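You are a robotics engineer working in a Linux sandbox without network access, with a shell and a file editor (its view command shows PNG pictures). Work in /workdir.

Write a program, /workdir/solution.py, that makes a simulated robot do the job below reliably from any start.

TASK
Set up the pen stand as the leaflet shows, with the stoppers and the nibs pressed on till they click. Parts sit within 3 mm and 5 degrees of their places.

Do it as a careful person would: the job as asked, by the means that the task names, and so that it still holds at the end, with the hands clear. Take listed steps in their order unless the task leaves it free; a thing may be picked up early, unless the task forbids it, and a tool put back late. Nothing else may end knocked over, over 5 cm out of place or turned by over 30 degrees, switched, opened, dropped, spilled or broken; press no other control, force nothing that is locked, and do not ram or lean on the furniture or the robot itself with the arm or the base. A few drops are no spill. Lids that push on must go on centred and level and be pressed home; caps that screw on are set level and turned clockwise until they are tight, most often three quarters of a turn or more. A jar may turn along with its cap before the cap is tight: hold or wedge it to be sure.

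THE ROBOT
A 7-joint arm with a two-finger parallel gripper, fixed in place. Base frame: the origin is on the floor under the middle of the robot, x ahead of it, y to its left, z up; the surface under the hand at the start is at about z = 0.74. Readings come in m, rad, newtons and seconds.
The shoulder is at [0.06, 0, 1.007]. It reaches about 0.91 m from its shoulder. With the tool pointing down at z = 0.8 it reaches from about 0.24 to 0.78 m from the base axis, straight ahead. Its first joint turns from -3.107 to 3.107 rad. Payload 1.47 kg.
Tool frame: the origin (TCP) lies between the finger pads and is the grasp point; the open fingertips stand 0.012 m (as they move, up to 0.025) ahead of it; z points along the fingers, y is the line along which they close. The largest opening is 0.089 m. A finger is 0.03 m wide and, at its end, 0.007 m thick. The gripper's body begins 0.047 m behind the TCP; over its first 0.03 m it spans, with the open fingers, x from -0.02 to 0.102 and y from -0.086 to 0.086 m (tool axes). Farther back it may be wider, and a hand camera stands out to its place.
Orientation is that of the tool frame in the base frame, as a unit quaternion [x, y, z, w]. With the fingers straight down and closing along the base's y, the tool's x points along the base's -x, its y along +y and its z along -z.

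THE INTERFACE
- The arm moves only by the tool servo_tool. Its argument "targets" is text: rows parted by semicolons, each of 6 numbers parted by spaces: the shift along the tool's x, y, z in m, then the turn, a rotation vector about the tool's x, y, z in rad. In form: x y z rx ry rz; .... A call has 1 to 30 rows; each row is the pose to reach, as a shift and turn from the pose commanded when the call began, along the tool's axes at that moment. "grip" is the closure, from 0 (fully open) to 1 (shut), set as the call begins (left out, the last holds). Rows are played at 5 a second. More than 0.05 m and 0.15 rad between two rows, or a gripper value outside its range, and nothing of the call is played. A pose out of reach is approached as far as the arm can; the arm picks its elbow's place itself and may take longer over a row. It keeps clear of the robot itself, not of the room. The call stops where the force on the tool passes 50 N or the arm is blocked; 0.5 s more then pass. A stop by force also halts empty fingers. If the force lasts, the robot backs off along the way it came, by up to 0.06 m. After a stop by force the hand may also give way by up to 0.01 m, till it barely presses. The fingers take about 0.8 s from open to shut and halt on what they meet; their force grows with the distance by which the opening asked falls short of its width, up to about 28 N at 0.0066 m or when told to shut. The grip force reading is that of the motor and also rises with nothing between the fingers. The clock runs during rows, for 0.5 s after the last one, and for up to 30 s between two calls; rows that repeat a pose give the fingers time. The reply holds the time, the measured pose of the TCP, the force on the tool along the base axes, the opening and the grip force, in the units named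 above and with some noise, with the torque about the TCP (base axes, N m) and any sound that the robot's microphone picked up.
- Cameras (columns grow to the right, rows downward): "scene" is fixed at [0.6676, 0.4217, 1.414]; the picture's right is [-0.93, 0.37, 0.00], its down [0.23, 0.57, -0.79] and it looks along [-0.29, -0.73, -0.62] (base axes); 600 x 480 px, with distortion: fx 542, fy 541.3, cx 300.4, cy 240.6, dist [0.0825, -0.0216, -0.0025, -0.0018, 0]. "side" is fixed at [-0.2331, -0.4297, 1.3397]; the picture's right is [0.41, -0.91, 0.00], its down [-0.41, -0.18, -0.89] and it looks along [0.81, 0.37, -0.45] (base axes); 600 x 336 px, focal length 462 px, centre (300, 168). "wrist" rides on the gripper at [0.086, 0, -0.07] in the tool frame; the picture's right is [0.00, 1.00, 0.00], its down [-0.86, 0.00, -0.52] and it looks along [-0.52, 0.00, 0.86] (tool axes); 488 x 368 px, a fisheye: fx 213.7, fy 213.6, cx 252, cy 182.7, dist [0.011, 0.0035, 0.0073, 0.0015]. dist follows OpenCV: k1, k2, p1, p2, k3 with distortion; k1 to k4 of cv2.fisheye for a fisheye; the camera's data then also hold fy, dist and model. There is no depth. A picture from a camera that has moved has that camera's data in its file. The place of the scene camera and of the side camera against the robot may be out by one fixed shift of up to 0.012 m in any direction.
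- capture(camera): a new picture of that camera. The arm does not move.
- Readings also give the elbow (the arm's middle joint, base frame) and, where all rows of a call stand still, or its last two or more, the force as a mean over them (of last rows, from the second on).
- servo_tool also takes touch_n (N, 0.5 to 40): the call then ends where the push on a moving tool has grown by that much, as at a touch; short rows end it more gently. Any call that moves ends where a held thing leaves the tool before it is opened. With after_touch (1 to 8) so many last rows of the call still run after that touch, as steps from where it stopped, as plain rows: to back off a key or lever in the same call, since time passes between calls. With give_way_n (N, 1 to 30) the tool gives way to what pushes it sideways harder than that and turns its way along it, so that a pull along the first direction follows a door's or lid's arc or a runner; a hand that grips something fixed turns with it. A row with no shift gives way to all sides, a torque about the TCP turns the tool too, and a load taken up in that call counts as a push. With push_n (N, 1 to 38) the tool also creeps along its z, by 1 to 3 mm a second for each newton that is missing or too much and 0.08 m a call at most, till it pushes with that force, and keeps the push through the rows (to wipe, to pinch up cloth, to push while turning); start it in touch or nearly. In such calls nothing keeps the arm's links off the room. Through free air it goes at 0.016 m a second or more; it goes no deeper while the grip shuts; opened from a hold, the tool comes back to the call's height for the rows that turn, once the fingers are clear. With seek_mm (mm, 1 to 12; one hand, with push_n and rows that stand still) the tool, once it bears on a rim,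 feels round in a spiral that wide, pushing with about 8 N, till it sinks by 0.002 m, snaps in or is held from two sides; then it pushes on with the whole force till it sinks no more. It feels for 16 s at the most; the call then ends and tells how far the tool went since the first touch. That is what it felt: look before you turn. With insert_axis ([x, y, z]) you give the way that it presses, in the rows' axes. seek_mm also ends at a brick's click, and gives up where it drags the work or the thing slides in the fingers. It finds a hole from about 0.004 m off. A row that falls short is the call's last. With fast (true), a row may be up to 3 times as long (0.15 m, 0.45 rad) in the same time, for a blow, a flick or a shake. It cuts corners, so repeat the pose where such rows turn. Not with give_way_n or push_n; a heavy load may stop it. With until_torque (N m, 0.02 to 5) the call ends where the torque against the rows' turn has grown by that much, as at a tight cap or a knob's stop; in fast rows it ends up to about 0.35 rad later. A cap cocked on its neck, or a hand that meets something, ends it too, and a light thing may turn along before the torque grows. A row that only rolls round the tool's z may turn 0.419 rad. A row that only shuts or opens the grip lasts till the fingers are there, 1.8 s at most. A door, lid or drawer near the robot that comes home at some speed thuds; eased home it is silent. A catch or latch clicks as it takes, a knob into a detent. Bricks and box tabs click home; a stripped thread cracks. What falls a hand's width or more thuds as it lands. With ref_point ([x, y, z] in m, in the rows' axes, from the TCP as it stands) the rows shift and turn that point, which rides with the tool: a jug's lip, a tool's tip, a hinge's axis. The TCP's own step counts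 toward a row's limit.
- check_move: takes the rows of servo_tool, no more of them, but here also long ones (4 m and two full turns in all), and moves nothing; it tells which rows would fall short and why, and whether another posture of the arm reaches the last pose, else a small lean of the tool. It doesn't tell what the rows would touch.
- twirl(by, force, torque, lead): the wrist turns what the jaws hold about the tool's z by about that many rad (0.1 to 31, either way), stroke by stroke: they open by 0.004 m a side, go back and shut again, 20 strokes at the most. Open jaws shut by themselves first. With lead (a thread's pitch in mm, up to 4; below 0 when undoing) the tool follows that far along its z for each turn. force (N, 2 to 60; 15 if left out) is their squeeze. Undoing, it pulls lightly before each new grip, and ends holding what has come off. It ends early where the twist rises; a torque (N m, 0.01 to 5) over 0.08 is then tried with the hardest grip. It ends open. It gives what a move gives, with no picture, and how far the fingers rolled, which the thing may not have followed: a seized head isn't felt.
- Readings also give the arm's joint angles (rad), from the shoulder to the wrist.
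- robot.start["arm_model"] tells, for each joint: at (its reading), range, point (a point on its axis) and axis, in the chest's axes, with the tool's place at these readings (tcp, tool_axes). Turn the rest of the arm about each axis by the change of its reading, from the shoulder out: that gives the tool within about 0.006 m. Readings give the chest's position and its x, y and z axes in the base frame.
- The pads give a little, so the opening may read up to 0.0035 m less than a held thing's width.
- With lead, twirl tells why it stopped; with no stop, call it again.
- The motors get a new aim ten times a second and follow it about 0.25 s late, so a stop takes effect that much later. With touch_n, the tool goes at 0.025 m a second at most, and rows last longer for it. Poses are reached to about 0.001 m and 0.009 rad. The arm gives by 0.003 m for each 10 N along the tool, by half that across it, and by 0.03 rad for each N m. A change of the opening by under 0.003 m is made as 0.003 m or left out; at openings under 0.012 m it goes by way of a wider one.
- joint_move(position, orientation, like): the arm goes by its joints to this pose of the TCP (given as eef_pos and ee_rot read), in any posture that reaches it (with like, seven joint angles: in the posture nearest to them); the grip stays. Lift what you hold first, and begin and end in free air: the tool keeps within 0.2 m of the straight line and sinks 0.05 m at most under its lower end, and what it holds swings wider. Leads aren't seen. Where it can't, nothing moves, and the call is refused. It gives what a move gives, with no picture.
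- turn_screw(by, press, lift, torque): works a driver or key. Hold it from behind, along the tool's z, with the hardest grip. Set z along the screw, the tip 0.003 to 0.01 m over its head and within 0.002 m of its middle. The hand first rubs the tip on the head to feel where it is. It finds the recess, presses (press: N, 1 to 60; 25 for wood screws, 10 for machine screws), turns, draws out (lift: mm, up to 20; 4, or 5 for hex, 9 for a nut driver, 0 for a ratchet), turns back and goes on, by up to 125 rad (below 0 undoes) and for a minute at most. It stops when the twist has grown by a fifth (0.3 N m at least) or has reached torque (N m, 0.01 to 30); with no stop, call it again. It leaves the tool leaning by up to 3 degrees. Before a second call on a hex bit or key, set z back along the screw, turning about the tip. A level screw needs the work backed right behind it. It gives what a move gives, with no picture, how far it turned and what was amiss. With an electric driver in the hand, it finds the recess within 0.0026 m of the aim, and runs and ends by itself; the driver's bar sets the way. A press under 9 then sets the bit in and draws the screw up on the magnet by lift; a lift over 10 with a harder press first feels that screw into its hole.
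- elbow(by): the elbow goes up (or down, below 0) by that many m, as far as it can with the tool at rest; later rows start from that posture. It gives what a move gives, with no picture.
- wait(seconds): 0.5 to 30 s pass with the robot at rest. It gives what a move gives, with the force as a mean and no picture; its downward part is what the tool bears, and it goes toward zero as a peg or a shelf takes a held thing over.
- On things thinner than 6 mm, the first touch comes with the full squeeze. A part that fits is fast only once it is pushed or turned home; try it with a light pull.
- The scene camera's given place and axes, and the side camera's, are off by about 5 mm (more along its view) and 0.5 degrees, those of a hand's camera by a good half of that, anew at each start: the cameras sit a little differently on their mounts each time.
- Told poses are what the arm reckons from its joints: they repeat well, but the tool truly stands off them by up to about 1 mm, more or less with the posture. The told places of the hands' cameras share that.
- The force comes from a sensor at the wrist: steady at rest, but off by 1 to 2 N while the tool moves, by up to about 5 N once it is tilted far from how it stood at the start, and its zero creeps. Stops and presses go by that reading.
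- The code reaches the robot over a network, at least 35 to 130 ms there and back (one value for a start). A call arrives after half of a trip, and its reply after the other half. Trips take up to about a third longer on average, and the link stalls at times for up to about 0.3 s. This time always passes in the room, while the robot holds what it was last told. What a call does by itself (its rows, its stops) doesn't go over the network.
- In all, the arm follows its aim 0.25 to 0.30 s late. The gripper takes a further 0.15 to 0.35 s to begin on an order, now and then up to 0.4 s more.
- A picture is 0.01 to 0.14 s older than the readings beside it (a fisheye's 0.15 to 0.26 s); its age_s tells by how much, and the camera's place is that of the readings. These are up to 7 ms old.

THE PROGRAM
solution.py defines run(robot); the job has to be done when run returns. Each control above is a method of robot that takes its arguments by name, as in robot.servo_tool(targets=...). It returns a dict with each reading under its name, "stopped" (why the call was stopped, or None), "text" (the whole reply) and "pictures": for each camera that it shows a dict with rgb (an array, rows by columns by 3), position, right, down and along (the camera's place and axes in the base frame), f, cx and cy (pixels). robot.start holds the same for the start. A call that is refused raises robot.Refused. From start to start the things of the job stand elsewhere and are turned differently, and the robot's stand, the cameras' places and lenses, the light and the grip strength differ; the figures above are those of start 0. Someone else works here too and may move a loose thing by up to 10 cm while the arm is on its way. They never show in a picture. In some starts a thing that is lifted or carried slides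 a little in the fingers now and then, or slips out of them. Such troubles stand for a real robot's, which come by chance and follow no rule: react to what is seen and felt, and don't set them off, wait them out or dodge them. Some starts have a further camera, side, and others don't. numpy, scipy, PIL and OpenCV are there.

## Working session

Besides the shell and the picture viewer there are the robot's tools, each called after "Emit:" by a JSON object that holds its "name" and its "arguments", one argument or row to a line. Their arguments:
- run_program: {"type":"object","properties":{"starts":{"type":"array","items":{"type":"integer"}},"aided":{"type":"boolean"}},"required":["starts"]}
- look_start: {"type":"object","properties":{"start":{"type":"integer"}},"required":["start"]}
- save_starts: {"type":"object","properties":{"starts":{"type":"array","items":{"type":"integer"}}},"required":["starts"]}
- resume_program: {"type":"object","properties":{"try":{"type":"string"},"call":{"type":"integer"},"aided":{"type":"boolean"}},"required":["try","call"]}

Start 0 reads:
time: 0.0
eef_pos: [0.2, -0.3984, 1.0879]
ee_rot: [0.0, 1.0, 0.0, 0.0]
ft_force: [0.0, 0.0, 0.0]
wrist_torque: [0.0, 0.0, 0.0]
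finger_gap: 0.0889
gripper_force: 0.0
joint angles: [-1.215, -0.19, -0.016, 1.897, -0.003, 1.435, 1.911]
elbow: [0.058, 0.0032, 1.3048]
chest position: [0.0001, 0.0, 1.0068]
chest axes: [[1.0, 0.0, 0.0], [0.0, 1.0, 0.0], [0.0, 0.0, 1.0]]
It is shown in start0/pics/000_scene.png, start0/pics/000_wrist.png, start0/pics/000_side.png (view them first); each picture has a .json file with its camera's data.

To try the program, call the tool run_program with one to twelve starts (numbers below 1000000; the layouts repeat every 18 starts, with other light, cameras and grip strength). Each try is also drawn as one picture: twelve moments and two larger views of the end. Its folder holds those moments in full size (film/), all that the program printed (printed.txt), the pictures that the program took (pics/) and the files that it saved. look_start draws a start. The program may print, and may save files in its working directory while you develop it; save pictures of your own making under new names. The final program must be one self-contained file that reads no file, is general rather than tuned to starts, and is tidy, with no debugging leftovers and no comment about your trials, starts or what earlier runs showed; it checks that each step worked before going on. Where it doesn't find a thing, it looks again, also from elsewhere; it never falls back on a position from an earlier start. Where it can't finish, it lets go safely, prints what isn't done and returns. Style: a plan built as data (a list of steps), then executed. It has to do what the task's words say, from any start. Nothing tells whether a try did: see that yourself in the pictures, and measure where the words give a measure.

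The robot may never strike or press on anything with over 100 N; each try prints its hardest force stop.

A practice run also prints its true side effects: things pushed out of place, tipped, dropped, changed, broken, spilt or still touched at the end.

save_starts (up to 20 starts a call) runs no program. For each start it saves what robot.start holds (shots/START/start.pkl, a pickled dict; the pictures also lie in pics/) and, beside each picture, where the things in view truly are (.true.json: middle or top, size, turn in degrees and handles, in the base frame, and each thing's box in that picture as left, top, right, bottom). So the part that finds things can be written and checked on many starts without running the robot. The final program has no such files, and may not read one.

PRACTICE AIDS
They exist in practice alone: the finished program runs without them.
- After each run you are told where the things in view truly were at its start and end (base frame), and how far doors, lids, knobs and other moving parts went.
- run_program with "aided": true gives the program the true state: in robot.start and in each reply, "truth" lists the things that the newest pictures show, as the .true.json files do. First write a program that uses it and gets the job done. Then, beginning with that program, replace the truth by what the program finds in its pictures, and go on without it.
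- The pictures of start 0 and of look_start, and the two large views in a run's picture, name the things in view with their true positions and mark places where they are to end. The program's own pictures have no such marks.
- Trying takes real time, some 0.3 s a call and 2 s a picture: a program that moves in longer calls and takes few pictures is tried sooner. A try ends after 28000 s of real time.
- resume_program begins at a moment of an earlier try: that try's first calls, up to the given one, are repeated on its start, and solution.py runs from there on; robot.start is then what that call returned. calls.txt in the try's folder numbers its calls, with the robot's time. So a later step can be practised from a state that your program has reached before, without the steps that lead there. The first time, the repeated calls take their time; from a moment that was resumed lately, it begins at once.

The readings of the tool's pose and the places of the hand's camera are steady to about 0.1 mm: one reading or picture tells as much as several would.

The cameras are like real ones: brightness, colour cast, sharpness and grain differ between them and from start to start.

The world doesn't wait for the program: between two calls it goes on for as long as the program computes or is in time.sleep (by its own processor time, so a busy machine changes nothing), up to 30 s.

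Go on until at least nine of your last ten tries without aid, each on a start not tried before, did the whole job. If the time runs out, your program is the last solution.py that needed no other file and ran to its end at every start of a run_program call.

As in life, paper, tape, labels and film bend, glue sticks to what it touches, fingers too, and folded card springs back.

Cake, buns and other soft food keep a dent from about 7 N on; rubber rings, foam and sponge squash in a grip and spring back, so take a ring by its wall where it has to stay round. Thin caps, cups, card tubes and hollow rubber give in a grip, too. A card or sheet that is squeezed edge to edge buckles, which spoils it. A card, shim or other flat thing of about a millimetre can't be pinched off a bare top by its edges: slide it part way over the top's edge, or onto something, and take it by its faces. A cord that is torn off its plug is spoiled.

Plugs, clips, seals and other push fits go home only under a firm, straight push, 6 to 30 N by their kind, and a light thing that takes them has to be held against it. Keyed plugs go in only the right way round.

```bash
cd /workdir; ls -laR . | head -50; for f in start0/pics/*.json; do echo $f; cat $f; echo; done; nproc; free -g; python3 -c "import cv2, scipy, numpy; print(cv2.__version__, scipy.__version__, numpy.__version__)"
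```

```text
.:
total 16
drwxr-xr-x  4 agent agent 4096 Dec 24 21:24 .
drwxr-xr-x 22 root  root  4096 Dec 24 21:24 ..
drwxr-xr-x  2 agent agent 4096 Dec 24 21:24 pics
drwxr-xr-x  3 agent agent 4096 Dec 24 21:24 start0

./pics:
total 8
drwxr-xr-x 2 agent agent 4096 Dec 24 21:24 .
drwxr-xr-x 4 agent agent 4096 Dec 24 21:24 ..

./start0:
total 12
drwxr-xr-x 3 agent agent 4096 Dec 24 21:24 .
drwxr-xr-x 4 agent agent 4096 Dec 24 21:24 ..
drwxr-xr-x 2 agent agent 4096 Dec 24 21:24 pics

./start0/pics:
total 1064
drwxr-xr-x 2 agent agent   4096 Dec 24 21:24 .
drwxr-xr-x 3 agent agent   4096 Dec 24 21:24 ..
-rw-r--r-- 1 agent agent    274 Jan  1  1970 000_scene.json
-rw-r--r-- 1 agent agent 460148 Jan  1  1970 000_scene.png
-rw-r--r-- 1 agent agent    200 Jan  1  1970 000_side.json
-rw-r--r-- 1 agent agent 319075 Jan  1  1970 000_side.png
-rw-r--r-- 1 agent agent    269 Jan  1  1970 000_wrist.json
-rw-r--r-- 1 agent agent 286111 Jan  1  1970 000_wrist.png
start0/pics/000_scene.json
{"position": [0.6676, 0.4217, 1.414], "right": [-0.9279, 0.3727, 0.0], "down": [0.2301, 0.5729, -0.7867], "along": [-0.2932, -0.73, -0.6174], "f": 542.0, "cx": 300.4, "cy": 240.6, "fy": 541.3, "dist": [0.0825, -0.0216, -0.0025, -0.0018, 0], "model": "radial", "age_s": 0.11}
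start0/pics/000_side.json
{"position": [-0.2331, -0.4297, 1.3397], "right": [0.4093, -0.9124, 0.0], "down": [-0.4109, -0.1843, -0.8929], "along": [0.8146, 0.3655, -0.4503], "f": 461.6, "cx": 300.0, "cy": 168.0, "age_s": 0.118}
start0/pics/000_wrist.json
{"position": [0.1138, -0.3972, 1.1575], "right": [-0.0, 1.0, -0.0002], "down": [0.8562, 0.0001, 0.5167], "along": [0.5167, -0.0002, -0.8562], "f": 213.7, "cx": 252.0, "cy": 182.7, "fy": 213.6, "dist": [0.011, 0.0035, 0.0073, 0.0015], "model": "fisheye", "age_s": 0.219}
2
               total        used        free      shared  buff/cache   available
Mem:               3           0           3           0           0           3
Swap:              0           0           0
4.12.0 1.16.1 2.3.5
```

View /workdir/start0/pics/000_scene.png

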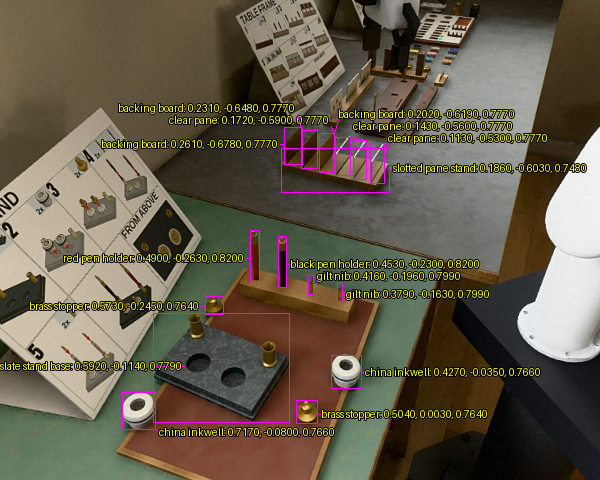

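View /workdir/start0/pics/000_wrist.png

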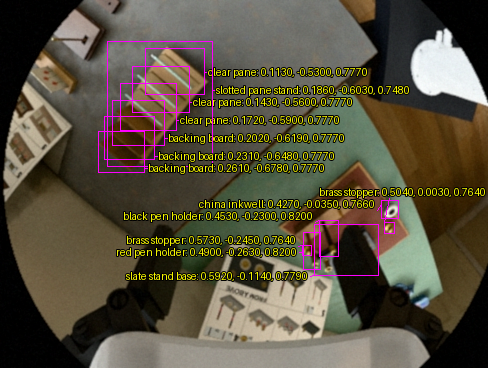

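View /workdir/start0/pics/000_side.png

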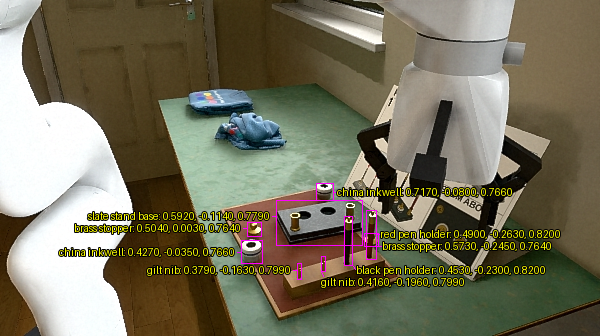

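Emit:
{"name": "save_starts", "arguments": {
  "starts": [0,1,2,3,4,5,6,7,8,9,10,11,12,13,14,15,16,17]
}}

```text
shots/0: start.pkl, pics/000_scene.true.json, pics/000_wrist.true.json, pics/000_side.true.json
shots/1: start.pkl, pics/000_scene.true.json, pics/000_wrist.true.json, pics/000_side.true.json
shots/2: start.pkl, pics/000_scene.true.json, pics/000_wrist.true.json, pics/000_side.true.json
shots/3: start.pkl, pics/000_scene.true.json, pics/000_wrist.true.json, pics/000_side.true.json
shots/4: start.pkl, pics/000_scene.true.json, pics/000_wrist.true.json, pics/000_side.true.json
shots/5: start.pkl, pics/000_scene.true.json, pics/000_wrist.true.json, pics/000_side.true.json
shots/6: start.pkl, pics/000_scene.true.json, pics/000_wrist.true.json, pics/000_side.true.json
shots/7: start.pkl, pics/000_scene.true.json, pics/000_wrist.true.json, pics/000_side.true.json
shots/8: start.pkl, pics/000_scene.true.json, pics/000_wrist.true.json, pics/000_side.true.json
shots/9: start.pkl, pics/000_scene.true.json, pics/000_wrist.true.json, pics/000_side.true.json
shots/10: start.pkl, pics/000_scene.true.json, pics/000_wrist.true.json, pics/000_side.true.json
shots/11: start.pkl, pics/000_scene.true.json, pics/000_wrist.true.json, pics/000_side.true.json
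shots/12: start.pkl, pics/000_scene.true.json, pics/000_wrist.true.json, pics/000_side.true.json
shots/13: start.pkl, pics/000_scene.true.json, pics/000_wrist.true.json, pics/000_side.true.json
shots/14: start.pkl, pics/000_scene.true.json, pics/000_wrist.true.json, pics/000_side.true.json
shots/15: start.pkl, pics/000_scene.true.json, pics/000_wrist.true.json, pics/000_side.true.json
shots/16: start.pkl, pics/000_scene.true.json, pics/000_wrist.true.json, pics/000_side.true.json
shots/17: start.pkl, pics/000_scene.true.json, pics/000_wrist.true.json, pics/000_side.true.json
```

```bash
cd /workdir; ls shots/0 shots/0/pics; cat shots/0/pics/000_scene.true.json; echo; python3 -c "
import pickle
s=pickle.load(open('shots/0/start.pkl','rb'))
for k,v in s.items():
    if k=='pictures':
        for c,p in v.items(): print(c,{a:(b if a!='rgb' else b.shape) for a,b in p.items()})
    else: print(k,':',v)
"
```

```text
shots/0:
pics
start.pkl

shots/0/pics:
000_scene.json
000_scene.png
000_scene.true.json
000_side.json
000_side.png
000_side.true.json
000_wrist.json
000_wrist.png
000_wrist.true.json
{"time_s": 0.0, "things": [{"name": "slate stand base", "centre": [0.592, -0.114, 0.779], "size": [0.17, 0.11, 0.058], "yaw": 132.0, "tilt": 0, "foot_top_z": [0.75, 0.808], "box": [153, 313, 289, 422]}, {"name": "china inkwell", "centre": [0.717, -0.08, 0.766], "size": [0.042, 0.042, 0.033], "yaw": 95.0, "tilt": 0, "foot_top_z": [0.75, 0.783], "box": [122, 392, 155, 429]}, {"name": "black pen holder", "centre": [0.453, -0.23, 0.82], "size": [0.012, 0.012, 0.129], "yaw": 48.0, "tilt": 0, "foot_top_z": [0.756, 0.885], "box": [278, 236, 286, 287]}, {"name": "china inkwell", "centre": [0.427, -0.035, 0.766], "size": [0.042, 0.042, 0.033], "yaw": 60.0, "tilt": 0, "foot_top_z": [0.75, 0.783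], "box": [331, 355, 361, 388]}, {"name": "red pen holder", "centre": [0.49, -0.263, 0.82], "size": [0.012, 0.012, 0.129], "yaw": 48.0, "tilt": 0, "foot_top_z": [0.756, 0.885], "box": [250, 230, 259, 281]}, {"name": "brass stopper", "centre": [0.573, -0.245, 0.764], "size": [0.029, 0.029, 0.028], "yaw": -41.0, "tilt": 0, "foot_top_z": [0.75, 0.778], "box": [205, 296, 223, 314]}, {"name": "gilt nib", "centre": [0.379, -0.163, 0.799], "size": [0.008, 0.008, 0.038], "yaw": -132.0, "tilt": 0, "foot_top_z": [0.78, 0.818], "box": [337, 283, 342, 301]}, {"name": "brass stopper", "centre": [0.504, 0.003, 0.764], "size": [0.029, 0.029, 0.028], "yaw": 4.0, "tilt": 0, "foot_top_z": [0.75, 0.778], "box": [296, 400, 317, 423]}, {"name": "gilt nib", "centre": [0.416, -0.196, 0.799], "size": [0.008, 0.008, 0.038], "yaw": -132.0, "tilt": 0, "foot_top_z": [0.78, 0.818], "box": [308, 275, 313, 294]}, {"name": "clear pane", "centre": [0.113, -0.53, 0.777], "size": [0.09, 0.002, 0.065], "yaw": -135.0, "tilt": 3, "foot_top_z": [0.745, 0.81], "box": [370, 143, 384, 183]}, {"name": "clear pane", "centre": [0.143, -0.56, 0.777], "size": [0.09, 0.002, 0.065], "yaw": -135.0, "tilt": 3, "foot_top_z": [0.745, 0.81], "box": [353, 140, 366, 179]}, {"name": "clear pane", "centre": [0.172, -0.59, 0.777], "size": [0.09, 0.002, 0.065], "yaw": -135.0, "tilt": 3, "foot_top_z": [0.745, 0.81], "box": [335, 137, 350, 175]}, {"name": "backing board", "centre": [0.202, -0.619, 0.777], "size": [0.09, 0.002, 0.065], "yaw": -135.0, "tilt": 2, "foot_top_z": [0.745, 0.81], "box": [319, 133, 334, 172]}, {"name": "slotted pane stand", "centre": [0.186, -0.603, 0.748], "size": [0.104, 0.236, 0.017], "yaw": -135.0, "tilt": 0, "foot_top_z": [0.74, 0.757], "box": [281, 148, 389, 192]}, {"name": "backing board", "centre":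 [0.231, -0.648, 0.777], "size": [0.09, 0.002, 0.065], "yaw": -135.0, "tilt": 2, "foot_top_z": [0.745, 0.81], "box": [301, 130, 317, 168]}, {"name": "backing board", "centre": [0.261, -0.678, 0.777], "size": [0.09, 0.002, 0.065], "yaw": -135.0, "tilt": 2, "foot_top_z": [0.745, 0.81], "box": [284, 127, 302, 164]}]}
stopped : None
text : time: 0.0
eef_pos: [0.2, -0.3984, 1.0879]
ee_rot: [0.0, 1.0, 0.0, 0.0]
ft_force: [0.0, 0.0, 0.0]
wrist_torque: [0.0, 0.0, 0.0]
finger_gap: 0.0889
gripper_force: 0.0
joint angles: [-1.215, -0.19, -0.016, 1.897, -0.003, 1.435, 1.911]
elbow: [0.058, 0.0032, 1.3048]
chest position: [0.0001, 0.0, 1.0068]
chest axes: [[1.0, 0.0, 0.0], [0.0, 1.0, 0.0], [0.0, 0.0, 1.0]]
time : 0.0
eef_pos : [0.2, -0.3984, 1.0879]
ee_rot : [0.0, 1.0, 0.0, 0.0]
ft_force : [0.0, 0.0, 0.0]
wrist_torque : [0.0, 0.0, 0.0]
finger_gap : 0.0889
gripper_force : 0.0
joint angles : [-1.215, -0.19, -0.016, 1.897, -0.003, 1.435, 1.911]
elbow : [0.058, 0.0032, 1.3048]
chest position : [0.0001, 0.0, 1.0068]
chest axes : [[1.0, 0.0, 0.0], [0.0, 1.0, 0.0], [0.0, 0.0, 1.0]]
scene {'position': array([0.6676, 0.4217, 1.414 ]), 'right': array([-0.9279,  0.3727,  0.    ]), 'down': array([ 0.2301,  0.5729, -0.7867]), 'along': array([-0.2932, -0.73  , -0.6174]), 'f': 542.0, 'cx': 300.4, 'cy': 240.6, 'fy': 541.3, 'dist': array([ 0.0825, -0.0216, -0.0025, -0.0018,  0.    ]), 'model': 'radial', 'age_s': 0.11, 'rgb': (480, 600, 3)}
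wrist {'position': array([ 0.1138, -0.3972,  1.1575]), 'right': array([-0.e+00,  1.e+00, -2.e-04]), 'down': array([8.562e-01, 1.000e-04, 5.167e-01]), 'along': array([ 5.167e-01, -2.000e-04, -8.562e-01]), 'f': 213.7, 'cx': 252.0, 'cy': 182.7, 'fy': 213.6, 'dist': array([0.011 , 0.0035, 0.0073, 0.0015]), 'model': 'fisheye', 'age_s': 0.219, 'rgb': (368, 488, 3)}
side {'position': array([-0.2331, -0.4297,  1.3397]), 'right': array([ 0.4093, -0.9124,  0.    ]), 'down': array([-0.4109, -0.1843, -0.8929]), 'along': array([ 0.8146,  0.3655, -0.4503]), 'f': 461.6, 'cx': 300.0, 'cy': 168.0, 'age_s': 0.118, 'rgb': (336, 600, 3)}
arm_model : {'at': [-1.21562, -0.18989, -0.01553, 1.89735, -0.00262, 1.43414, 1.91148], 'range': [[-3.05433, 3.05433], [-2.02458, 2.05949], [-3.05433, 3.05433], [-0.05236, 3.15905], [-3.05433, 3.05433], [-1.65806, 3.10669], [-3.05433, 3.05433]], 'point': [[0.06, 0.0, 0.0], [0.06, 0.0, 0.0], [0.0408, 0.0519, 0.2877], [0.0579, 0.0032, 0.2976], [0.1745, -0.3266, 0.3278], [0.1745, -0.3266, 0.3278], [0.1999, -0.3983, 0.2308]], 'axis': [[0.0, 0.0, 1.0], [0.9376, 0.3478, 0.0], [-0.0657, 0.177, 0.982], [0.9428, 0.3334, 0.0029], [0.3307, -0.9339, -0.1361], [0.9427, 0.3338, 0.0003], [0.0003, 0.0, -1.0]], 'slides': [False, False, False, False, False, False, False], 'tcp': [0.1999, -0.3983, 0.081], 'tool_axes': [[-1.0, 0.0003, -0.0003], [0.0003, 1.0, 0.0], [0.0003, 0.0, -1.0]]}
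```

```bash
cd /workdir; mkdir -p dev; cat > dev/mont.py <<'E'
import sys,cv2,numpy as np
def mont(files,out,cols,scale=1.0,labels=None):
    ims=[cv2.imread(f) if isinstance(f,str) else f for f in files]
    ims=[cv2.resize(i,None,fx=scale,fy=scale,interpolation=cv2.INTER_CUBIC if scale>1 else cv2.INTER_AREA) for i in ims]
    h=max(i.shape[0] for i in ims);w=max(i.shape[1] for i in ims)
    rows=(len(ims)+cols-1)//cols
    M=np.zeros((rows*h,cols*w,3),np.uint8)
    for k,i in enumerate(ims):
        r,c=divmod(k,cols);M[r*h:r*h+i.shape[0],c*w:c*w+i.shape[1]]=i
        if labels: cv2.putText(M,str(labels[k]),(c*w+4,r*h+16),0,0.55,(0,255,255),2)
    cv2.imwrite(out,M)
if __name__=='__main__':
    mont(sys.argv[4:],sys.argv[1],int(sys.argv[2]),float(sys.argv[3]),[f.split('/')[-1][:-4] for f in sys.argv[4:]])
E
python3 -c "
import sys;sys.path.insert(0,'dev')
from mont import mont
mont([f'shots/{i}/pics/000_scene.png' for i in range(9)],'dev/m1.png',3,1,list(map(str,range(9))))
mont([f'shots/{i}/pics/000_scene.png' for i in range(9,18)],'dev/m2.png',3,1,list(map(str,range(9,18))))
"
```

```text
(no output)
```

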